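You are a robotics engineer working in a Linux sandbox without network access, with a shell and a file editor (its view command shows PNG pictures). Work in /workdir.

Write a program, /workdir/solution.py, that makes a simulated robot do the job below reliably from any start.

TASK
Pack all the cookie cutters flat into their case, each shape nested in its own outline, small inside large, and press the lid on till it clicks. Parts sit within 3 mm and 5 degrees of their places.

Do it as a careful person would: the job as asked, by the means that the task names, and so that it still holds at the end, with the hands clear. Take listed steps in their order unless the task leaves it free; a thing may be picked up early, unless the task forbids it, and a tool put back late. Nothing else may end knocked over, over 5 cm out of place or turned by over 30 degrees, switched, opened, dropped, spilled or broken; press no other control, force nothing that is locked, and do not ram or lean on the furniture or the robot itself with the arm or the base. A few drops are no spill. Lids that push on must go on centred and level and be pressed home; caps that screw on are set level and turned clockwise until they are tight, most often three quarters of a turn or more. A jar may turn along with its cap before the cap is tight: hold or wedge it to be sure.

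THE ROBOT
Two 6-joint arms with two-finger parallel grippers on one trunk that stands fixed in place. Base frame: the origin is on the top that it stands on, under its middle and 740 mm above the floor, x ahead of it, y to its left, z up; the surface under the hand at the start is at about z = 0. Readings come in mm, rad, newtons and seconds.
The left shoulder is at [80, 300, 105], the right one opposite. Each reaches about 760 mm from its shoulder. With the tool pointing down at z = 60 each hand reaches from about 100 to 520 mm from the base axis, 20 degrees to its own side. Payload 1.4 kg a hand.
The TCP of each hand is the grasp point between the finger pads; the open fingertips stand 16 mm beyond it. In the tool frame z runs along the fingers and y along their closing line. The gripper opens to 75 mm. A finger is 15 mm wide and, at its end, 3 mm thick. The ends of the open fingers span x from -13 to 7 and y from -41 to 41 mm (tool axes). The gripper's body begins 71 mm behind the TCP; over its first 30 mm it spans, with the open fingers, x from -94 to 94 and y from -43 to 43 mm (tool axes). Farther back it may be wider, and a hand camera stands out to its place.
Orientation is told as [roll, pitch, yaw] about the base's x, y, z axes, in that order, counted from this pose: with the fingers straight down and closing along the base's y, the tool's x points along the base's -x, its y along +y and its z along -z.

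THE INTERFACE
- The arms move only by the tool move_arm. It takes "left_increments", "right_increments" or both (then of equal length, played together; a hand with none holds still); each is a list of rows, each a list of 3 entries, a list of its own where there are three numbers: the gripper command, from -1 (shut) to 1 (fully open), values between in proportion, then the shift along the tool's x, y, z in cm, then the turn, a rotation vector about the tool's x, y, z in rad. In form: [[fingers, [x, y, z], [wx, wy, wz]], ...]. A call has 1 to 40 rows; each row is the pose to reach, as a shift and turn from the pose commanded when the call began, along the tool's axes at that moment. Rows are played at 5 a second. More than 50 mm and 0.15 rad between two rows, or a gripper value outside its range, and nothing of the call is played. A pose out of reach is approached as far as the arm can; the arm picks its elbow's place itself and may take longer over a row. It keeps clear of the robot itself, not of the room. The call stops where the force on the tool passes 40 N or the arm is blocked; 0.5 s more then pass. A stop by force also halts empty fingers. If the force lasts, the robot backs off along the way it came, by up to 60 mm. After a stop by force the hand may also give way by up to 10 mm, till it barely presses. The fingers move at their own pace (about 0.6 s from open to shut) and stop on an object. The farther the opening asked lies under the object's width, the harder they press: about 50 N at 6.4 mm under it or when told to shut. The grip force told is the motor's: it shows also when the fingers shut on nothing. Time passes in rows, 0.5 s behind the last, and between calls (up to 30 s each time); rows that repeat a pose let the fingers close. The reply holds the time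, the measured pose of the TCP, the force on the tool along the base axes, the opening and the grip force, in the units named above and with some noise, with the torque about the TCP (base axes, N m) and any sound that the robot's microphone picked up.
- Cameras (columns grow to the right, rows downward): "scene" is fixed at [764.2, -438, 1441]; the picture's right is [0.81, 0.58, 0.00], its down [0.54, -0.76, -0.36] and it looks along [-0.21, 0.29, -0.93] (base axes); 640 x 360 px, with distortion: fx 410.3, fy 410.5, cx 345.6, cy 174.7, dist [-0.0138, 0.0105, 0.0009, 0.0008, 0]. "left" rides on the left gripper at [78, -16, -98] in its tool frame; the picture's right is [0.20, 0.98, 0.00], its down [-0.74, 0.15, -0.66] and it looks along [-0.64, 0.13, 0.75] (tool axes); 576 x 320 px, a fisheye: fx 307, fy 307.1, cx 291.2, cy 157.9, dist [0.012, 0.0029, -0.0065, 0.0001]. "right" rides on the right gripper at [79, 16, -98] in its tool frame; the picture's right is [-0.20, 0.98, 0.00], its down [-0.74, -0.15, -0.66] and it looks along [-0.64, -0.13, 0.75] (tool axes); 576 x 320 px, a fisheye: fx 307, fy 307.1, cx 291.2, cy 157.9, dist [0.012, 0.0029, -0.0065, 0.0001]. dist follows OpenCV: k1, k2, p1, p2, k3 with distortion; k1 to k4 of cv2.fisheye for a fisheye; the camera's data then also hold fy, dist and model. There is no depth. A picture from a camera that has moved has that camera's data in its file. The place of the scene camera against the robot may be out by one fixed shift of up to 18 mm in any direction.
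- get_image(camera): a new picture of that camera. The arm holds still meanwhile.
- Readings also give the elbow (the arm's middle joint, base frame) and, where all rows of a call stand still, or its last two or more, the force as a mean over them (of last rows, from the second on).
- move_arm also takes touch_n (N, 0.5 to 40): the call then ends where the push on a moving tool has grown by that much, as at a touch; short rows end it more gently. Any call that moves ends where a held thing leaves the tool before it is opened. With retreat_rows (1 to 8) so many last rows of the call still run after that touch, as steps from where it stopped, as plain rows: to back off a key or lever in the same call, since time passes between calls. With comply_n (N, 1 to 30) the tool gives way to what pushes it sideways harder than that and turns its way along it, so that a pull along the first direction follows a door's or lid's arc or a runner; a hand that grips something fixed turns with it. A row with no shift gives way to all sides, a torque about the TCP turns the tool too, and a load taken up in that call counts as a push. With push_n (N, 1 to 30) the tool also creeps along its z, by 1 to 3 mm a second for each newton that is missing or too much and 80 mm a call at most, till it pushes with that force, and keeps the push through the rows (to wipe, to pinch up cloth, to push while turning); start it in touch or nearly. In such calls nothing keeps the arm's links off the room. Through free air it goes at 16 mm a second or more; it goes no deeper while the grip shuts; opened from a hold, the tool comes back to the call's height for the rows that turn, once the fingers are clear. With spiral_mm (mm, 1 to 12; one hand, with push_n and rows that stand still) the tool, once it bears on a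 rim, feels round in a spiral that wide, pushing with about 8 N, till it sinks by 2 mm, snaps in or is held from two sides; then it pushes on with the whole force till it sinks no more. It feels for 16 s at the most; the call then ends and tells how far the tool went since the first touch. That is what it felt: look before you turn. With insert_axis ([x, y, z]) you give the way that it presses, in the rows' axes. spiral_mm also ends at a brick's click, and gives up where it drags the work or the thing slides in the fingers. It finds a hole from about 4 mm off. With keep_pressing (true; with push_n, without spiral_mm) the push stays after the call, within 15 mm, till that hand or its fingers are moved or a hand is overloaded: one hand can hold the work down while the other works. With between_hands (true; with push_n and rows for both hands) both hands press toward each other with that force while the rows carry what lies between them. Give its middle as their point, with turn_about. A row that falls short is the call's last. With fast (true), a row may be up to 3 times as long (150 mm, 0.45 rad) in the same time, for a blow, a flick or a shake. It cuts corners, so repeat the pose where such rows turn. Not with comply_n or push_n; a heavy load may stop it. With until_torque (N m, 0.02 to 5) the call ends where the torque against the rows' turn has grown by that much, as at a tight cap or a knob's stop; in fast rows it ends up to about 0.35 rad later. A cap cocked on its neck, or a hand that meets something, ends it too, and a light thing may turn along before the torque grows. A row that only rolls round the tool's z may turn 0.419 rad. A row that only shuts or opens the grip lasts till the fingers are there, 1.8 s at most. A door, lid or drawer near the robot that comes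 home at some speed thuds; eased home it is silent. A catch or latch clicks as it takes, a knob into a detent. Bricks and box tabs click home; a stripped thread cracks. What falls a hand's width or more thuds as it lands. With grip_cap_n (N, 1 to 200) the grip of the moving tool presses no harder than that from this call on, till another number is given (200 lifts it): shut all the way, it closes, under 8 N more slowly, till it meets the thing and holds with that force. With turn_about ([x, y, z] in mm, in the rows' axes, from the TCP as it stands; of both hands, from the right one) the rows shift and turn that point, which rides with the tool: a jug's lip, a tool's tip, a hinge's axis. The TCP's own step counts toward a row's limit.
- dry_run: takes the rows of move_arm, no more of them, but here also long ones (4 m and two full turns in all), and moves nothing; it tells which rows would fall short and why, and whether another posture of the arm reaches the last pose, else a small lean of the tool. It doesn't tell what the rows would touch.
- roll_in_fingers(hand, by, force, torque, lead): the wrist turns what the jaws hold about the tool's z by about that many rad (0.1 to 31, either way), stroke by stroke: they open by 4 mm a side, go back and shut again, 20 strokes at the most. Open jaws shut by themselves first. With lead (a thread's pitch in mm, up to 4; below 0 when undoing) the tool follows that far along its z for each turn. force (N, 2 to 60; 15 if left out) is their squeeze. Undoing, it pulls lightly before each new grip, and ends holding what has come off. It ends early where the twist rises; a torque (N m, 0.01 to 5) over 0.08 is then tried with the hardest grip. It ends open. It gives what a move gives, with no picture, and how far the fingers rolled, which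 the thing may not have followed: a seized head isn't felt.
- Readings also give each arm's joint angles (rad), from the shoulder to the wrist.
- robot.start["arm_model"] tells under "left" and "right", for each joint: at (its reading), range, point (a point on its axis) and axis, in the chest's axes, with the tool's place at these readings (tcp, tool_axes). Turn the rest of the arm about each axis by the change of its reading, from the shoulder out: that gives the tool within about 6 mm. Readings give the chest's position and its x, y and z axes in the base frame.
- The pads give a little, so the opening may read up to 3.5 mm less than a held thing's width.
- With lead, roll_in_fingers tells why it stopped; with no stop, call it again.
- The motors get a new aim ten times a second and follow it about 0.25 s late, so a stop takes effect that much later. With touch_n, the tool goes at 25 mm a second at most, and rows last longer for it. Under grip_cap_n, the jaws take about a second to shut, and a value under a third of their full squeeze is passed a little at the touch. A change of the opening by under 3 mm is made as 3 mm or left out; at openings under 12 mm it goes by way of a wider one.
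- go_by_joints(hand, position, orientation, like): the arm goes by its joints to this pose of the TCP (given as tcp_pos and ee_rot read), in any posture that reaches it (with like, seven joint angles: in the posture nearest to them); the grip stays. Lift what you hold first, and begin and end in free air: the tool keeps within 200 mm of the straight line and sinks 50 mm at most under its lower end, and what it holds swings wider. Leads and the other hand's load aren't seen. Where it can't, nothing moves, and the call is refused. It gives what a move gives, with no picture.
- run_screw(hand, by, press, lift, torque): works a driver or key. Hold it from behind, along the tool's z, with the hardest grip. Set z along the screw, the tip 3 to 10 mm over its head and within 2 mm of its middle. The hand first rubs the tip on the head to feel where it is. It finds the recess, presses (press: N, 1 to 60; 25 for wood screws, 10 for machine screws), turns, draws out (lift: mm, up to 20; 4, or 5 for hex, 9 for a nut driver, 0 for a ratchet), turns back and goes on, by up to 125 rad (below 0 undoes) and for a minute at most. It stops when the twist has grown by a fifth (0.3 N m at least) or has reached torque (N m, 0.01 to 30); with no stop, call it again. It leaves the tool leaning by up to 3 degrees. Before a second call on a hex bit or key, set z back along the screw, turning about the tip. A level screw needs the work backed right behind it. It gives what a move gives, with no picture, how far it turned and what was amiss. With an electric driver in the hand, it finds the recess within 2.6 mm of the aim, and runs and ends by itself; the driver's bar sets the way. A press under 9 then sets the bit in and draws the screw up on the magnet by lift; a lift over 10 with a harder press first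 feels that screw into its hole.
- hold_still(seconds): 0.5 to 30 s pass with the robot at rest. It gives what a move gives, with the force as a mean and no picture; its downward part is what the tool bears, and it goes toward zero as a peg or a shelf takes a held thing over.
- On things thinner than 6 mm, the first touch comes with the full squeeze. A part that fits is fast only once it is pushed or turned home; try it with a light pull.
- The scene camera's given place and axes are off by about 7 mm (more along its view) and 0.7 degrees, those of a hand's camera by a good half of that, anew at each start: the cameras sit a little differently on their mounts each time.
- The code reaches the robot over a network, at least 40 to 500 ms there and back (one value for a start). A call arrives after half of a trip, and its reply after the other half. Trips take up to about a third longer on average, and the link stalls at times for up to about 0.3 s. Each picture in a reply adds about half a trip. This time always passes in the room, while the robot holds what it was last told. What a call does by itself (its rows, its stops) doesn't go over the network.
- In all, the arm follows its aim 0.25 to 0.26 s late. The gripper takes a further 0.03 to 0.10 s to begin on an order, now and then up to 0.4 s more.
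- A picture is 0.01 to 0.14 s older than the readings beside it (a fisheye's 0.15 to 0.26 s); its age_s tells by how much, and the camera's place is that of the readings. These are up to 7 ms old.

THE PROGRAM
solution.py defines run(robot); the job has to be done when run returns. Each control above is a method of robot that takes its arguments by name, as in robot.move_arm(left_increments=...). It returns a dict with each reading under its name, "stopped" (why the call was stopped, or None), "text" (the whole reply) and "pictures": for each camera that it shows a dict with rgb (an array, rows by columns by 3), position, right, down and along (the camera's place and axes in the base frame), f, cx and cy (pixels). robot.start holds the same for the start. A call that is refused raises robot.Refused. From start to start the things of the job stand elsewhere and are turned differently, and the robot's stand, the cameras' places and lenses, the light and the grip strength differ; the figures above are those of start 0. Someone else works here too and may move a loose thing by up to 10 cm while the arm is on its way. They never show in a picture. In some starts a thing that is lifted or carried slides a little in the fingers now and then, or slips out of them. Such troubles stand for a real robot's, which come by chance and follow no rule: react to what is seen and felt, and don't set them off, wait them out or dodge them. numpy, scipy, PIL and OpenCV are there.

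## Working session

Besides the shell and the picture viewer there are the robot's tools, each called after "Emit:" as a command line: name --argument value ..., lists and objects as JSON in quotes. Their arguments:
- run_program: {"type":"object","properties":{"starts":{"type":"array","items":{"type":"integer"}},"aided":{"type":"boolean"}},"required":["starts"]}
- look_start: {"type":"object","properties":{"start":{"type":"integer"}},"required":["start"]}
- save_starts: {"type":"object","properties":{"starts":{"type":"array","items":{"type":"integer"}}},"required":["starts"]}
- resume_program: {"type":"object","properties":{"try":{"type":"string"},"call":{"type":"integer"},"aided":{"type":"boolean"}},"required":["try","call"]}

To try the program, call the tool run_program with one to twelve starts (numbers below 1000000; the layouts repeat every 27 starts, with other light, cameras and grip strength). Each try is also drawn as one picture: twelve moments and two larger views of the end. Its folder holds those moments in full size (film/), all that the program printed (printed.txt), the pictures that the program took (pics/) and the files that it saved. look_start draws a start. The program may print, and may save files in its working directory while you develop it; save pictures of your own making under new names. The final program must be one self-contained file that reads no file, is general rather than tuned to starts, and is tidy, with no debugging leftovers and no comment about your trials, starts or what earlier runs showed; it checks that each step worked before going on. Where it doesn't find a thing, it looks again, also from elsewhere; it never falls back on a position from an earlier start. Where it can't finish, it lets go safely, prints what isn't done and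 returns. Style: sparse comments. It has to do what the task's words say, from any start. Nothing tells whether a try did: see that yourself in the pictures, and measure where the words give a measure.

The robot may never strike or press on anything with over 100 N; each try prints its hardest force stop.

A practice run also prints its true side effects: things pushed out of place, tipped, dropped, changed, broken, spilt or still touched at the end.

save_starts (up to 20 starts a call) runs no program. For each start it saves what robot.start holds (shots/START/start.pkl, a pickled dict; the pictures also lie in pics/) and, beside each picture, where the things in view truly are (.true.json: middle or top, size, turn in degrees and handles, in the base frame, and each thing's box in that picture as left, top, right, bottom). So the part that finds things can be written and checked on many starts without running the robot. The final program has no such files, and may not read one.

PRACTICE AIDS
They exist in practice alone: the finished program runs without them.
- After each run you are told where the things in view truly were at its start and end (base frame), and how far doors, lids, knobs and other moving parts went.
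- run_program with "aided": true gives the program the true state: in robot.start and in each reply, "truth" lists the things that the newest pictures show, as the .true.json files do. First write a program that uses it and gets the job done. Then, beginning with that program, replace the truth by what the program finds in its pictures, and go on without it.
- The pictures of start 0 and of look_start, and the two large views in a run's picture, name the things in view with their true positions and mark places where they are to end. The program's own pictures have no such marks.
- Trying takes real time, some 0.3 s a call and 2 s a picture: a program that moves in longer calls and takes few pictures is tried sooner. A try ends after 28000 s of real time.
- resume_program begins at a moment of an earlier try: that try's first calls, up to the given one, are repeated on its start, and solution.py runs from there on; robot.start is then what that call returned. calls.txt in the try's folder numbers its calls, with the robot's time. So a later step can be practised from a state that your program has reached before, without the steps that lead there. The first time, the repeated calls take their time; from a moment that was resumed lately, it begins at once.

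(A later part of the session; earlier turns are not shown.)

Emit:
run_program --starts '[432,433,434,435,436,437,439,441,442,443,444,445]'

```text
start 432: the program ran to its end; ended at 355 s after 276 calls; force stops 0; side effects: none; picture: runs/077_start432/film.png
truly, at the start (base frame, mm): large star cutter middle [208.0, 167.0, 11.0], turned 174.0 degrees; medium star cutter middle [325.0, -356.0, 11.0], turned -27.0 degrees; small star cutter middle [585.0, -144.0, 11.0], turned -52.0 degrees; large heart cutter middle [501.0, -429.0, 11.0], turned -73.0 degrees; medium heart cutter middle [331.0, -25.0, 11.0], turned 37.0 degrees; small heart cutter middle [649.0, -197.0, 11.0], turned -175.0 degrees; large round cutter middle [610.0, -498.0, 11.0], turned -43.0 degrees; medium round cutter middle [231.0, -176.0, 11.0], turned -63.0 degrees; small round cutter middle [622.0, -373.0, 11.0], turned -83.0 degrees; tiny round cutter middle [184.0, -65.0, 11.0], turned -57.0 degrees; large square cutter middle [708.0, -286.0, 11.0], turned -104.0 degrees; medium square cutter middle [106.0, -161.0, 11.0], turned -46.0 degrees; small square cutter middle [299.0, -119.0, 11.0], turned 46.0 degrees; cutter case lid middle [805.0, -118.0, 21.0], turned 120.0 degrees; cookie cutter case middle [438.0, -198.0, 18.0], turned -45.0 degrees
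truly, at the end (base frame, mm): large star cutter middle [208.0, 167.0, 11.0], turned 174.0 degrees; medium star cutter middle [325.0, -356.0, 11.0], turned -27.0 degrees; small star cutter middle [554.0, -149.0, 11.0], turned -53.0 degrees; large heart cutter middle [501.0, -429.0, 11.0], turned -73.0 degrees; medium heart cutter middle [331.0, -25.0, 11.0], turned 37.0 degrees; small heart cutter middle [649.0, -197.0, 11.0], turned -175.0 degrees; large round cutter middle [610.0, -498.0, 11.0], turned -43.0 degrees; small round cutter middle [622.0, -373.0, 11.0], turned -83.0 degrees; tiny round cutter middle [375.0, -198.0, 19.0], turned -108.0 degrees; large square cutter middle [708.0, -286.0, 11.0], turned -104.0 degrees; small square cutter middle [438.0, -261.0, 19.0], turned -45.0 degrees; cutter case lid middle [805.0, -118.0, 21.0], turned 120.0 degrees; cookie cutter case middle [438.0, -198.0, 18.0], turned -45.0 degrees
Trying again: the arm was stopped.
The small star cutter has slipped out of the fingers.
Trying again: there is no clear way to the small star cutter.
Trying again: the small star cutter is not where it was.
Trying again: the small star cutter is not where it was.
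Trying again: the small star cutter is not where it was.
Trying again: the small star cutter is not where it was.
Trying again: the small star cutter is not where it was.
Trying again: the small star cutter is not where it was.
Trying again: the small star cutter is not where it was.
Trying again: the small star cutter is not where it was.
Trying again: the small star cutter is not where it was.
Trying again: the small star cutter is not where it was.
Trying again: the small star cutter is not where it was.
Not done, as the small heart cutter is not where it was. Not packed: large star, large heart, large round, large square, medium star, medium heart, medium round, medium square, small star, small heart, small round. The lid is not on.

start 433: the program ran to its end; ended at 888 s after 793 calls; force stops 0; side effects: none; picture: runs/077_start433/film.png
truly, at the start (base frame, mm): large star cutter middle [333.0, 143.0, 11.0], turned -175.0 degrees; medium star cutter middle [150.0, -246.0, 11.0], turned 8.0 degrees; small star cutter middle [125.0, -415.0, 11.0], turned -58.0 degrees; large heart cutter middle [268.0, -680.0, 11.0], turned 15.0 degrees; medium heart cutter middle [624.0, -148.0, 11.0], turned -97.0 degrees; small heart cutter middle [341.0, -460.0, 11.0], turned -67.0 degrees; large round cutter middle [188.0, -510.0, 11.0], turned -88.0 degrees; medium round cutter middle [461.0, -118.0, 11.0], turned -171.0 degrees; small round cutter middle [283.0, -583.0, 11.0], turned 151.0 degrees; tiny round cutter middle [118.0, -170.0, 11.0], turned 55.0 degrees; large square cutter middle [404.0, -645.0, 11.0], turned 8.0 degrees; medium square cutter middle [271.0, -39.0, 11.0], turned 57.0 degrees; small square cutter middle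 [399.0, 60.0, 11.0], turned 58.0 degrees; cutter case lid middle [590.0, -389.0, 21.0], turned 24.0 degrees; cookie cutter case middle [320.0, -300.0, 18.0], turned -90.0 degrees
truly, at the end (base frame, mm): large star cutter middle [362.0, -253.0, 19.0], turned 53.0 degrees; medium heart cutter middle [366.0, -346.0, 19.0], turned -90.0 degrees; medium round cutter middle [276.0, -255.0, 19.0], turned 136.0 degrees; small square cutter middle [274.0, -346.0, 19.0], turned -90.0 degrees; cutter case lid middle [320.0, -300.0, 48.0], turned 0.0 degrees
The cutters are packed and the lid has clicked shut.

start 434: the program ran to its end; ended at 961 s after 844 calls; force stops 0; side effects: none; picture: runs/077_start434/film.png
truly, at the start (base frame, mm): large star cutter middle [250.0, 119.0, 11.0], turned -176.0 degrees; medium star cutter middle [527.0, 11.0, 11.0], turned -171.0 degrees; small star cutter middle [562.0, -84.0, 11.0], turned -107.0 degrees; large heart cutter middle [358.0, -500.0, 11.0], turned -63.0 degrees; medium heart cutter middle [327.0, 0.0, 11.0], turned -99.0 degrees; small heart cutter middle [349.0, -369.0, 11.0], turned 28.0 degrees; large round cutter middle [699.0, -522.0, 11.0], turned 41.0 degrees; medium round cutter middle [218.0, -321.0, 11.0], turned 50.0 degrees; small round cutter middle [497.0, -611.0, 11.0], turned -85.0 degrees; tiny round cutter middle [243.0, -214.0, 11.0], turned 21.0 degrees; large square cutter middle [526.0, -408.0, 11.0], turned 173.0 degrees; medium square cutter middle [208.0, -66.0, 11.0], turned -147.0 degrees; small square cutter middle [434.0, 27.0, 11.0], turned -71.0 degrees; cutter case lid middle [742.0, -263.0, 21.0], turned 69.0 degrees; cookie cutter case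 middle [438.0, -198.0, 18.0], turned -45.0 degrees
truly, at the end (base frame, mm): large star cutter middle [441.0, -132.0, 19.0], turned -45.0 degrees; medium star cutter middle [440.0, -137.0, 19.0], turned 171.0 degrees; small star cutter middle [442.0, -135.0, 19.0], turned -117.0 degrees; medium heart cutter middle [503.0, -198.0, 19.0], turned -45.0 degrees; small square cutter middle [439.0, -262.0, 19.0], turned -45.0 degrees; cutter case lid middle [438.0, -198.0, 48.0], turned 45.0 degrees; cookie cutter case middle [438.0, -198.0, 18.0], turned -45.0 degrees
Trying again: the small star cutter is not on its seat.
The cutters are packed and the lid has clicked shut.

start 435: the program ran to its end; ended at 985 s after 775 calls; force stops 0; side effects: none; picture: runs/077_start435/film.png
truly, at the start (base frame, mm): large star cutter middle [362.0, 130.0, 11.0], turned 155.0 degrees; medium star cutter middle [127.0, -39.0, 11.0], turned -95.0 degrees; small star cutter middle [327.0, -364.0, 11.0], turned 94.0 degrees; large heart cutter middle [425.0, -616.0, 11.0], turned -151.0 degrees; medium heart cutter middle [245.0, -151.0, 11.0], turned -132.0 degrees; small heart cutter middle [498.0, -462.0, 11.0], turned -113.0 degrees; large round cutter middle [788.0, -521.0, 11.0], turned 0.0 degrees; medium round cutter middle [206.0, -248.0, 11.0], turned -38.0 degrees; small round cutter middle [753.0, -373.0, 11.0], turned -32.0 degrees; tiny round cutter middle [228.0, -63.0, 11.0], turned -61.0 degrees; large square cutter middle [278.0, -294.0, 11.0], turned 119.0 degrees; medium square cutter middle [425.0, 10.0, 11.0], turned -146.0 degrees; small square cutter middle [485.0, -52.0, 11.0], turned -9.0 degrees; cutter case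 lid middle [807.0, -121.0, 21.0], turned 89.0 degrees; cookie cutter case middle [438.0, -198.0, 18.0], turned -45.0 degrees
truly, at the end (base frame, mm): large star cutter middle [437.0, -132.0, 19.0], turned 27.0 degrees; small round cutter middle [376.0, -197.0, 19.0], turned -75.0 degrees; medium square cutter middle [439.0, -262.0, 19.0], turned -136.0 degrees; small square cutter middle [438.0, -262.0, 19.0], turned -136.0 degrees; cutter case lid middle [438.0, -198.0, 48.0], turned 45.0 degrees; cookie cutter case middle [438.0, -198.0, 18.0], turned -45.0 degrees
The cutters are packed and the lid has clicked shut.

start 436: the program ran to its end; ended at 909 s after 742 calls; force stops 0; side effects: none; picture: runs/077_start436/film.png
truly, at the start (base frame, mm): large star cutter middle [240.0, 155.0, 11.0], turned 57.0 degrees; medium star cutter middle [317.0, -90.0, 11.0], turned -100.0 degrees; small star cutter middle [160.0, -113.0, 11.0], turned 60.0 degrees; large heart cutter middle [386.0, -583.0, 11.0], turned 50.0 degrees; medium heart cutter middle [320.0, 37.0, 11.0], turned -115.0 degrees; small heart cutter middle [657.0, -461.0, 11.0], turned 0.0 degrees; large round cutter middle [467.0, -430.0, 11.0], turned -29.0 degrees; medium round cutter middle [210.0, 48.0, 11.0], turned -177.0 degrees; small round cutter middle [563.0, -486.0, 11.0], turned -153.0 degrees; tiny round cutter middle [216.0, -278.0, 11.0], turned 83.0 degrees; large square cutter middle [619.0, -305.0, 11.0], turned 127.0 degrees; medium square cutter middle [514.0, -60.0, 11.0], turned -156.0 degrees; small square cutter middle [578.0, -30.0, 11.0], turned -30.0 degrees; cutter case lid middle [736.0, -189.0, 21.0], turned -134.0 degrees
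truly, at the end (base frame, mm): large star cutter middle [437.0, -131.0, 19.0], turned 27.0 degrees; medium heart cutter middle [502.0, -198.0, 19.0], turned -45.0 degrees; medium square cutter middle [440.0, -262.0, 19.0], turned 136.0 degrees; small square cutter middle [439.0, -262.0, 19.0], turned -135.0 degrees; cutter case lid middle [438.0, -198.0, 48.0], turned -45.0 degrees; cookie cutter case middle [438.0, -198.0, 18.0], turned -45.0 degrees
Trying again: the small square cutter is not where it was.
Trying again: the small heart cutter does not show in the fingers.
The cutters are packed and the lid has clicked shut.

start 437: the program ran to its end; ended at 951 s after 773 calls; force stops 0; side effects: none; picture: runs/077_start437/film.png
truly, at the start (base frame, mm): large star cutter middle [104.0, 96.0, 11.0], turned -38.0 degrees; medium star cutter middle [197.0, 108.0, 11.0], turned -48.0 degrees; small star cutter middle [428.0, 202.0, 11.0], turned -29.0 degrees; large heart cutter middle [293.0, -328.0, 11.0], turned 124.0 degrees; medium heart cutter middle [220.0, 12.0, 11.0], turned 4.0 degrees; small heart cutter middle [535.0, -23.0, 11.0], turned -62.0 degrees; large round cutter middle [380.0, -513.0, 11.0], turned 33.0 degrees; medium round cutter middle [214.0, -285.0, 11.0], turned -39.0 degrees; small round cutter middle [544.0, -289.0, 11.0], turned -28.0 degrees; tiny round cutter middle [146.0, -239.0, 11.0], turned -107.0 degrees; large square cutter middle [598.0, -428.0, 11.0], turned -106.0 degrees; medium square cutter middle [60.0, -142.0, 11.0], turned 44.0 degrees; small square cutter middle [457.0, 77.0, 11.0], turned 118.0 degrees; cutter case lid middle [721.0, -90.0, 21.0], turned 75.0 degrees;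 cookie cutter case middle [368.0, -127.0, 18.0], turned -45.0 degrees
truly, at the end (base frame, mm): small star cutter middle [370.0, -64.0, 19.0], turned -116.0 degrees; small heart cutter middle [433.0, -126.0, 19.0], turned -45.0 degrees; small square cutter middle [368.0, -191.0, 19.0], turned 46.0 degrees; cutter case lid middle [368.0, -127.0, 48.0], turned -135.0 degrees; cookie cutter case middle [368.0, -127.0, 18.0], turned -45.0 degrees
Trying again: the small heart cutter is not where it was.
Trying again: the fingers did not get down beside the small heart cutter.
Trying again: the arm was stopped.
The cutters are packed and the lid has clicked shut.

start 439: the program ran to its end; ended at 1416 s after 953 calls; force stops 0; side effects: none; picture: runs/077_start439/film.png
truly, at the start (base frame, mm): large star cutter middle [124.0, 43.0, 11.0], turned 100.0 degrees; medium star cutter middle [274.0, -283.0, 11.0], turned -117.0 degrees; small star cutter middle [112.0, -86.0, 11.0], turned -4.0 degrees; large heart cutter middle [520.0, -437.0, 11.0], turned -51.0 degrees; medium heart cutter middle [471.0, -11.0, 11.0], turned 13.0 degrees; small heart cutter middle [646.0, -621.0, 11.0], turned -39.0 degrees; large round cutter middle [709.0, -494.0, 11.0], turned -123.0 degrees; medium round cutter middle [214.0, -118.0, 11.0], turned -51.0 degrees; small round cutter middle [658.0, -323.0, 11.0], turned -21.0 degrees; tiny round cutter middle [252.0, -35.0, 11.0], turned -150.0 degrees; large square cutter middle [453.0, -648.0, 11.0], turned 103.0 degrees; medium square cutter middle [370.0, -46.0, 11.0], turned -72.0 degrees; small square cutter middle [181.0, -244.0, 11.0], turned 94.0 degrees; cutter case lid middle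 [779.0, -188.0, 21.0], turned -32.0 degrees
truly, at the end (base frame, mm): medium heart cutter middle [505.0, -197.0, 19.0], turned -45.0 degrees; small round cutter middle [375.0, -198.0, 19.0], turned -70.0 degrees; medium square cutter middle [439.0, -262.0, 19.0], turned -135.0 degrees; cutter case lid middle [438.0, -198.0, 48.0], turned -45.0 degrees; cookie cutter case middle [438.0, -198.0, 18.0], turned -45.0 degrees
The cutters are packed and the lid has clicked shut.

start 441: the program ran to its end; ended at 1230 s after 818 calls; force stops 0; side effects: none; picture: runs/077_start441/film.png
truly, at the start (base frame, mm): large star cutter middle [321.0, 134.0, 11.0], turned 132.0 degrees; medium star cutter middle [534.0, -68.0, 11.0], turned -42.0 degrees; small star cutter middle [456.0, 47.0, 11.0], turned -157.0 degrees; large heart cutter middle [627.0, -295.0, 11.0], turned 97.0 degrees; medium heart cutter middle [230.0, 87.0, 11.0], turned -33.0 degrees; small heart cutter middle [619.0, -426.0, 11.0], turned 91.0 degrees; large round cutter middle [257.0, -387.0, 11.0], turned 57.0 degrees; medium round cutter middle [291.0, -57.0, 11.0], turned 53.0 degrees; small round cutter middle [656.0, -57.0, 11.0], turned 11.0 degrees; tiny round cutter middle [179.0, -18.0, 11.0], turned -69.0 degrees; large square cutter middle [227.0, -286.0, 11.0], turned -104.0 degrees; medium square cutter middle [240.0, -116.0, 11.0], turned -95.0 degrees; small square cutter middle [101.0, 101.0, 11.0], turned -162.0 degrees; cutter case lid middle [789.0, -202.0, 21.0], turned -37.0 degrees; cookie cutter case middle [403.0, -163.0, 18.0], turned -45.0 degrees
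truly, at the end (base frame, mm): large star cutter middle [399.0, -100.0, 19.0], turned 99.0 degrees; medium star cutter middle [405.0, -97.0, 19.0], turned -46.0 degrees; small star cutter middle [401.0, -99.0, 19.0], turned 99.0 degrees; small round cutter middle [339.0, -162.0, 19.0], turned -12.0 degrees; cutter case lid middle [403.0, -162.0, 48.0], turned -135.0 degrees; cookie cutter case middle [403.0, -162.0, 18.0], turned -45.0 degrees
Trying again: the small square cutter is not where it was.
Trying again: the small heart cutter does not show in the fingers.
Looking again: the lid is not where it was.
The cutters are packed and the lid has clicked shut.

start 442: the program ran to its end; ended at 1273 s after 798 calls; force stops 0; side effects: none; picture: runs/077_start442/film.png
truly, at the start (base frame, mm): large star cutter middle [237.0, 108.0, 11.0], turned -69.0 degrees; medium star cutter middle [253.0, -218.0, 11.0], turned -123.0 degrees; small star cutter middle [430.0, 23.0, 11.0], turned -77.0 degrees; large heart cutter middle [543.0, -349.0, 11.0], turned -152.0 degrees; medium heart cutter middle [513.0, -69.0, 11.0], turned 150.0 degrees; small heart cutter middle [566.0, 0.0, 11.0], turned 61.0 degrees; large round cutter middle [734.0, -546.0, 11.0], turned 82.0 degrees; medium round cutter middle [299.0, -389.0, 11.0], turned 68.0 degrees; small round cutter middle [435.0, -495.0, 11.0], turned 180.0 degrees; tiny round cutter middle [302.0, -92.0, 11.0], turned 95.0 degrees; large square cutter middle [363.0, -335.0, 11.0], turned 63.0 degrees; medium square cutter middle [143.0, -267.0, 11.0], turned 49.0 degrees; small square cutter middle [373.0, -12.0, 11.0], turned -151.0 degrees; cutter case lid middle [791.0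, -276.0, 21.0], turned 71.0 degrees; cookie cutter case middle [438.0, -198.0, 18.0], turned -45.0 degrees
truly, at the end (base frame, mm): large star cutter middle [441.0, -135.0, 19.0], turned -118.0 degrees; small star cutter middle [440.0, -135.0, 19.0], turned -117.0 degrees; medium heart cutter middle [502.0, -198.0, 19.0], turned -45.0 degrees; small heart cutter middle [504.0, -197.0, 19.0], turned -45.0 degrees; small square cutter middle [438.0, -262.0, 19.0], turned -136.0 degrees; cutter case lid middle [438.0, -198.0, 48.0], turned 45.0 degrees; cookie cutter case middle [438.0, -198.0, 18.0], turned -45.0 degrees
The cutters are packed and the lid has clicked shut.

start 443: the program ran to its end; ended at 906 s after 794 calls; force stops 0; side effects: none; picture: runs/077_start443/film.png
truly, at the start (base frame, mm): large star cutter middle [286.0, -135.0, 11.0], turned 78.0 degrees; medium star cutter middle [464.0, -5.0, 11.0], turned 52.0 degrees; small star cutter middle [333.0, -317.0, 11.0], turned -15.0 degrees; large heart cutter middle [438.0, -568.0, 11.0], turned 149.0 degrees; medium heart cutter middle [305.0, -10.0, 11.0], turned 41.0 degrees; small heart cutter middle [535.0, -356.0, 11.0], turned -33.0 degrees; large round cutter middle [375.0, -432.0, 11.0], turned -51.0 degrees; medium round cutter middle [183.0, 113.0, 11.0], turned -87.0 degrees; small round cutter middle [602.0, -572.0, 11.0], turned 81.0 degrees; tiny round cutter middle [142.0, -172.0, 11.0], turned 82.0 degrees; large square cutter middle [762.0, -436.0, 11.0], turned 13.0 degrees; medium square cutter middle [171.0, -239.0, 11.0], turned -49.0 degrees; small square cutter middle [198.0, -73.0, 11.0], turned -29.0 degrees; cutter case lid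 middle [781.0, -172.0, 21.0], turned -168.0 degrees; cookie cutter case middle [438.0, -198.0, 18.0], turned -45.0 degrees
truly, at the end (base frame, mm): medium star cutter middle [438.0, -132.0, 19.0], turned 27.0 degrees; medium heart cutter middle [503.0, -196.0, 19.0], turned -44.0 degrees; large square cutter middle [438.0, -262.0, 19.0], turned -134.0 degrees; cutter case lid middle [438.0, -198.0, 48.0], turned -135.0 degrees; cookie cutter case middle [438.0, -198.0, 18.0], turned -45.0 degrees
The cutters are packed and the lid has clicked shut.

start 444: the program ran to its end; ended at 964 s after 731 calls; force stops 0; side effects: none; picture: runs/077_start444/film.png
truly, at the start (base frame, mm): large star cutter middle [79.0, 87.0, 11.0], turned 55.0 degrees; medium star cutter middle [258.0, -111.0, 11.0], turned 136.0 degrees; small star cutter middle [325.0, -291.0, 11.0], turned 30.0 degrees; large heart cutter middle [557.0, -379.0, 11.0], turned -95.0 degrees; medium heart cutter middle [358.0, 10.0, 11.0], turned 119.0 degrees; small heart cutter middle [255.0, -262.0, 11.0], turned 175.0 degrees; large round cutter middle [660.0, -302.0, 11.0], turned 62.0 degrees; medium round cutter middle [388.0, 137.0, 11.0], turned 54.0 degrees; small round cutter middle [276.0, -344.0, 11.0], turned -43.0 degrees; tiny round cutter middle [252.0, 64.0, 11.0], turned -25.0 degrees; large square cutter middle [554.0, -38.0, 11.0], turned 83.0 degrees; medium square cutter middle [148.0, -106.0, 11.0], turned 109.0 degrees; small square cutter middle [481.0, 102.0, 11.0], turned -112.0 degrees; cutter case lid middle [798.0, -156.0, 21.0], turned 43.0 degrees; cookie cutter case middle [438.0, -198.0, 18.0], turned -45.0 degrees
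truly, at the end (base frame, mm): medium heart cutter middle [503.0, -197.0, 19.0], turned -45.0 degrees; large round cutter middle [374.0, -198.0, 19.0], turned 13.0 degrees; medium round cutter middle [375.0, -198.0, 19.0], turned 11.0 degrees; tiny round cutter middle [375.0, -198.0, 19.0], turned -75.0 degrees; large square cutter middle [438.0, -262.0, 19.0], turned 45.0 degrees; small square cutter middle [439.0, -262.0, 19.0], turned 135.0 degrees; cutter case lid middle [438.0, -198.0, 48.0], turned 45.0 degrees; cookie cutter case middle [438.0, -198.0, 18.0], turned -45.0 degrees
Trying again: the medium square cutter is not where it was.
Trying again: the fingers did not get down beside the large round cutter.
The cutters are packed and the lid has clicked shut.

start 445: the program ran to its end; ended at 1142 s after 843 calls; force stops 0; side effects: none; picture: runs/077_start445/film.png
truly, at the start (base frame, mm): large star cutter middle [197.0, 226.0, 11.0], turned 176.0 degrees; medium star cutter middle [499.0, -10.0, 11.0], turned -79.0 degrees; large heart cutter middle [267.0, -295.0, 11.0], turned -162.0 degrees; medium heart cutter middle [366.0, 164.0, 11.0], turned -48.0 degrees; small heart cutter middle [583.0, -330.0, 11.0], turned 68.0 degrees; large round cutter middle [510.0, -459.0, 11.0], turned -122.0 degrees; medium round cutter middle [451.0, -340.0, 11.0], turned 87.0 degrees; small round cutter middle [653.0, -384.0, 11.0], turned 73.0 degrees; tiny round cutter middle [294.0, 76.0, 11.0], turned -62.0 degrees; large square cutter middle [537.0, 117.0, 11.0], turned 145.0 degrees; medium square cutter middle [192.0, -83.0, 11.0], turned -131.0 degrees; small square cutter middle [168.0, 78.0, 11.0], turned -151.0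 degrees; cutter case lid middle [694.0, -154.0, 21.0], turned -58.0 degrees; cookie cutter case middle [368.0, -127.0, 18.0], turned -45.0 degrees
truly, at the end (base frame, mm): medium star cutter middle [370.0, -62.0, 19.0], turned -45.0 degrees; medium heart cutter middle [432.0, -127.0, 19.0], turned -45.0 degrees; tiny round cutter middle [305.0, -126.0, 19.0], turned -111.0 degrees; large square cutter middle [368.0, -191.0, 19.0], turned 45.0 degrees; cutter case lid middle [368.0, -127.0, 48.0], turned -45.0 degrees; cookie cutter case middle [368.0, -127.0, 18.0], turned -45.0 degrees
Trying again: the medium heart cutter is not on its seat.
The cutters are packed and the lid has clicked shut.
```

```bash
cd /workdir; cat runs/077_start432/printed.txt; ls runs/077_start432; ls runs/077_start432/pics | grep png | tr '\n' ' '; echo; wc -l src/*.py; cat dev/build.sh; cat dev/sheet.py
```

```text
Trying again: the arm was stopped.
The small star cutter has slipped out of the fingers.
Trying again: there is no clear way to the small star cutter.
Trying again: the small star cutter is not where it was.
Trying again: the small star cutter is not where it was.
Trying again: the small star cutter is not where it was.
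Trying again: the small star cutter is not where it was.
Trying again: the small star cutter is not where it was.
Trying again: the small star cutter is not where it was.
Trying again: the small star cutter is not where it was.
Trying again: the small star cutter is not where it was.
Trying again: the small star cutter is not where it was.
Trying again: the small star cutter is not where it was.
Trying again: the small star cutter is not where it was.
Not done, as the small heart cutter is not where it was. Not packed: large star, large heart, large round, large square, medium star, medium heart, medium round, medium square, small star, small heart, small round. The lid is not on.
calls.txt
film
film.png
pics
printed.txt
solution.py
000_left.png 000_right.png 000_scene.png 006_scene.png 013_right.png 018_right.png 024_right.png 029_scene.png 030_scene.png 035_scene.png 039_right.png 044_right.png 046_right.png 051_right.png 056_right.png 061_right.png 063_right.png 066_right.png 070_right.png 071_scene.png 076_right.png 080_right.png 082_right.png 086_right.png 091_right.png 096_right.png 100_right.png 104_right.png 105_scene.png 109_right.png 114_right.png 116_right.png 123_scene.png 127_right.png 130_scene.png 136_right.png 140_right.png 143_right.png 148_scene.png 152_right.png 157_right.png 161_scene.png 165_right.png 170_right.png 172_right.png 178_scene.png 182_right.png 188_right.png 192_scene.png 196_right.png 200_right.png 203_right.png 208_scene.png 212_right.png 216_right.png 221_scene.png 225_right.png 229_right.png 231_right.png 237_scene.png 241_right.png 245_right.png 249_right.png 254_scene.png 258_right.png 262_right.png 264_right.png 270_scene.png 274_right.png 278_right.png 283_scene.png 287_right.png 291_right.png 293_right.png 299_scene.png 303_right.png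 307_right.png 
   124 src/10_head.py
     3 src/15_log.py
   139 src/20_parts.py
   225 src/30_view.py
    67 src/40_kin.py
   340 src/50_arm.py
   107 src/60_table.py
   557 src/62_plan.py
   551 src/70_hand.py
   311 src/75_pack.py
   196 src/80_lid.py
    12 src/90_run.py
  2632 total
#!/bin/bash
cd /workdir; cat src/[0-9]*.py > dev/sol.py; cp dev/sol.py solution.py
[ -n "$1" ] && cat "$@" >> solution.py
python3 -m py_compile solution.py
import sys,cv2,numpy as np,glob
d=sys.argv[1]; out=sys.argv[2]; ims=[]
for n in sys.argv[3:]:
    f=glob.glob(f'{d}/pics/{n}_*.png')[0]; im=cv2.resize(cv2.imread(f),(432,240)); cv2.putText(im,n,(4,18),0,.6,(0,255,255),2); ims.append(im)
while len(ims)%3: ims.append(ims[0]*0)
cv2.imwrite(out,np.vstack([np.hstack(ims[k:k+3]) for k in range(0,len(ims),3)]))
```

View /workdir/runs/077_start432/film.png

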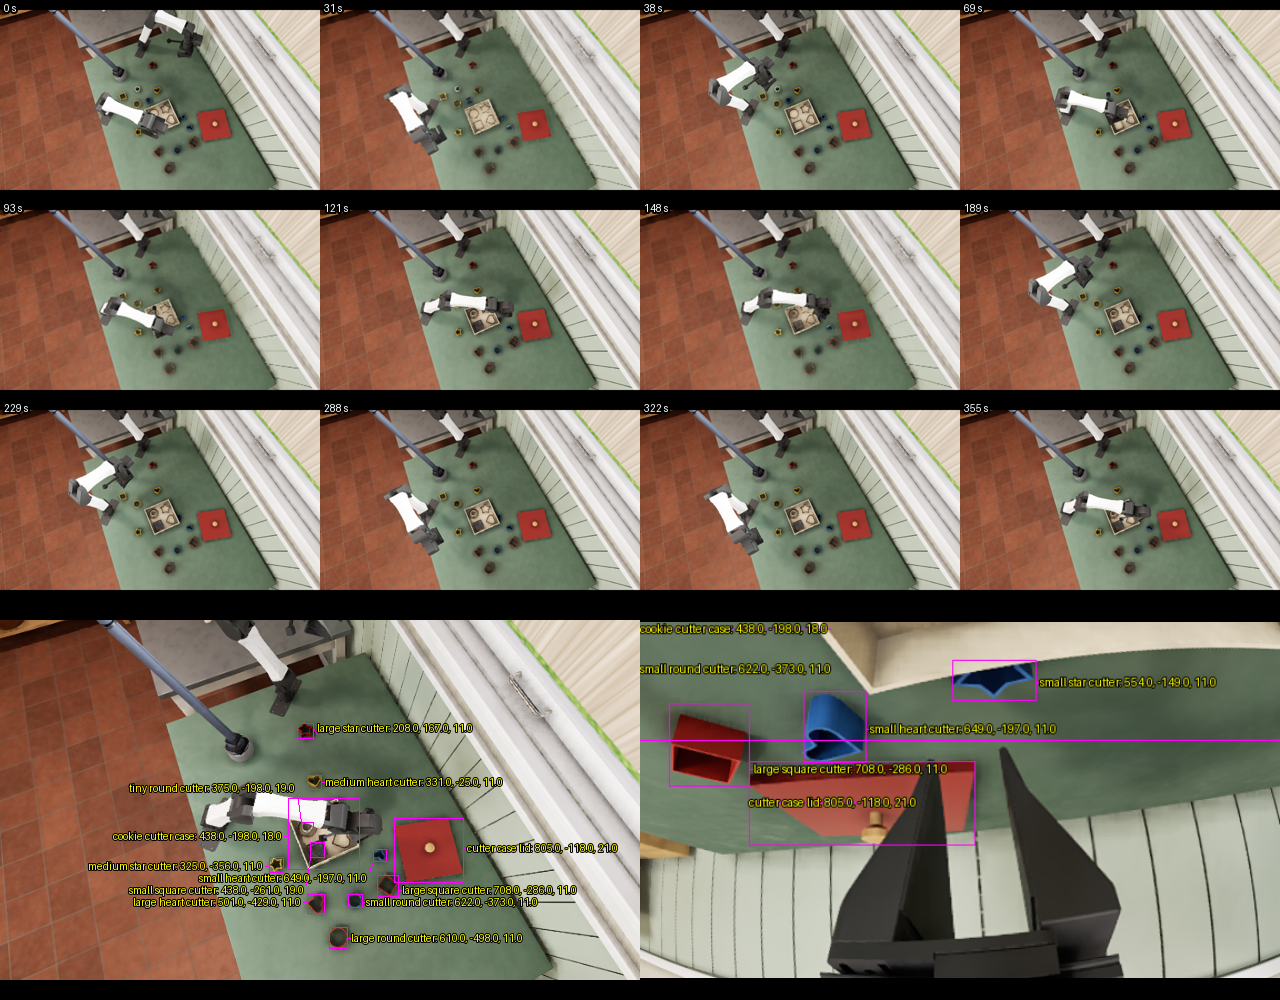

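```bash
cd /workdir; python3 dev/sheet.py runs/077_start432 pics/s432.png 109 114 116 123 127 130 136 140 143 148 152 157 165 170 172 182 188 196; sed -n 105,165p runs/077_start432/calls.txt | cut -c1-200
```

```text
105 121.4 s dry_run
106 125.2 s move_arm
107 126.0 s go_by_joints
108 126.0 s get_image
109 130.3 s move_arm
110 130.4 s get_image
111 131.4 s dry_run
112 136.8 s move_arm
113 139.5 s move_arm
114 140.3 s go_by_joints
115 140.3 s get_image
116 140.9 s dry_run
117 145.0 s move_arm
118 145.8 s go_by_joints
119 145.8 s get_image
120 147.7 s move_arm
121 147.8 s get_image
122 149.7 s move_arm
123 149.8 s dry_run
124 153.7 s move_arm
125 154.5 s go_by_joints
126 154.6 s get_image
127 155.4 s dry_run
128 158.6 s move_arm
129 159.4 s go_by_joints
130 159.4 s get_image
131 161.9 s dry_run
132 164.1 s move_arm
133 164.9 s go_by_joints
134 164.9 s get_image
135 165.1 s dry_run
136 168.9 s move_arm
137 169.7 s go_by_joints
138 169.7 s get_image
139 170.7 s dry_run
140 174.1 s move_arm
141 174.9 s go_by_joints
142 174.9 s get_image
143 175.5 s dry_run
144 179.0 s move_arm
145 179.8 s go_by_joints
146 179.9 s get_image
147 181.7 s move_arm
148 181.8 s get_image
149 183.6 s move_arm
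150 183.7 s dry_run
151 187.7 s move_arm
152 188.5 s go_by_joints
153 188.6 s get_image
154 189.4 s dry_run
155 192.8 s move_arm
156 193.6 s go_by_joints
157 193.6 s get_image
158 196.3 s dry_run
159 201.7 s move_arm
160 203.9 s move_arm
161 204.6 s go_by_joints
162 204.7 s get_image
163 204.9 s dry_run
164 208.5 s move_arm
165 209.2 s go_by_joints
```

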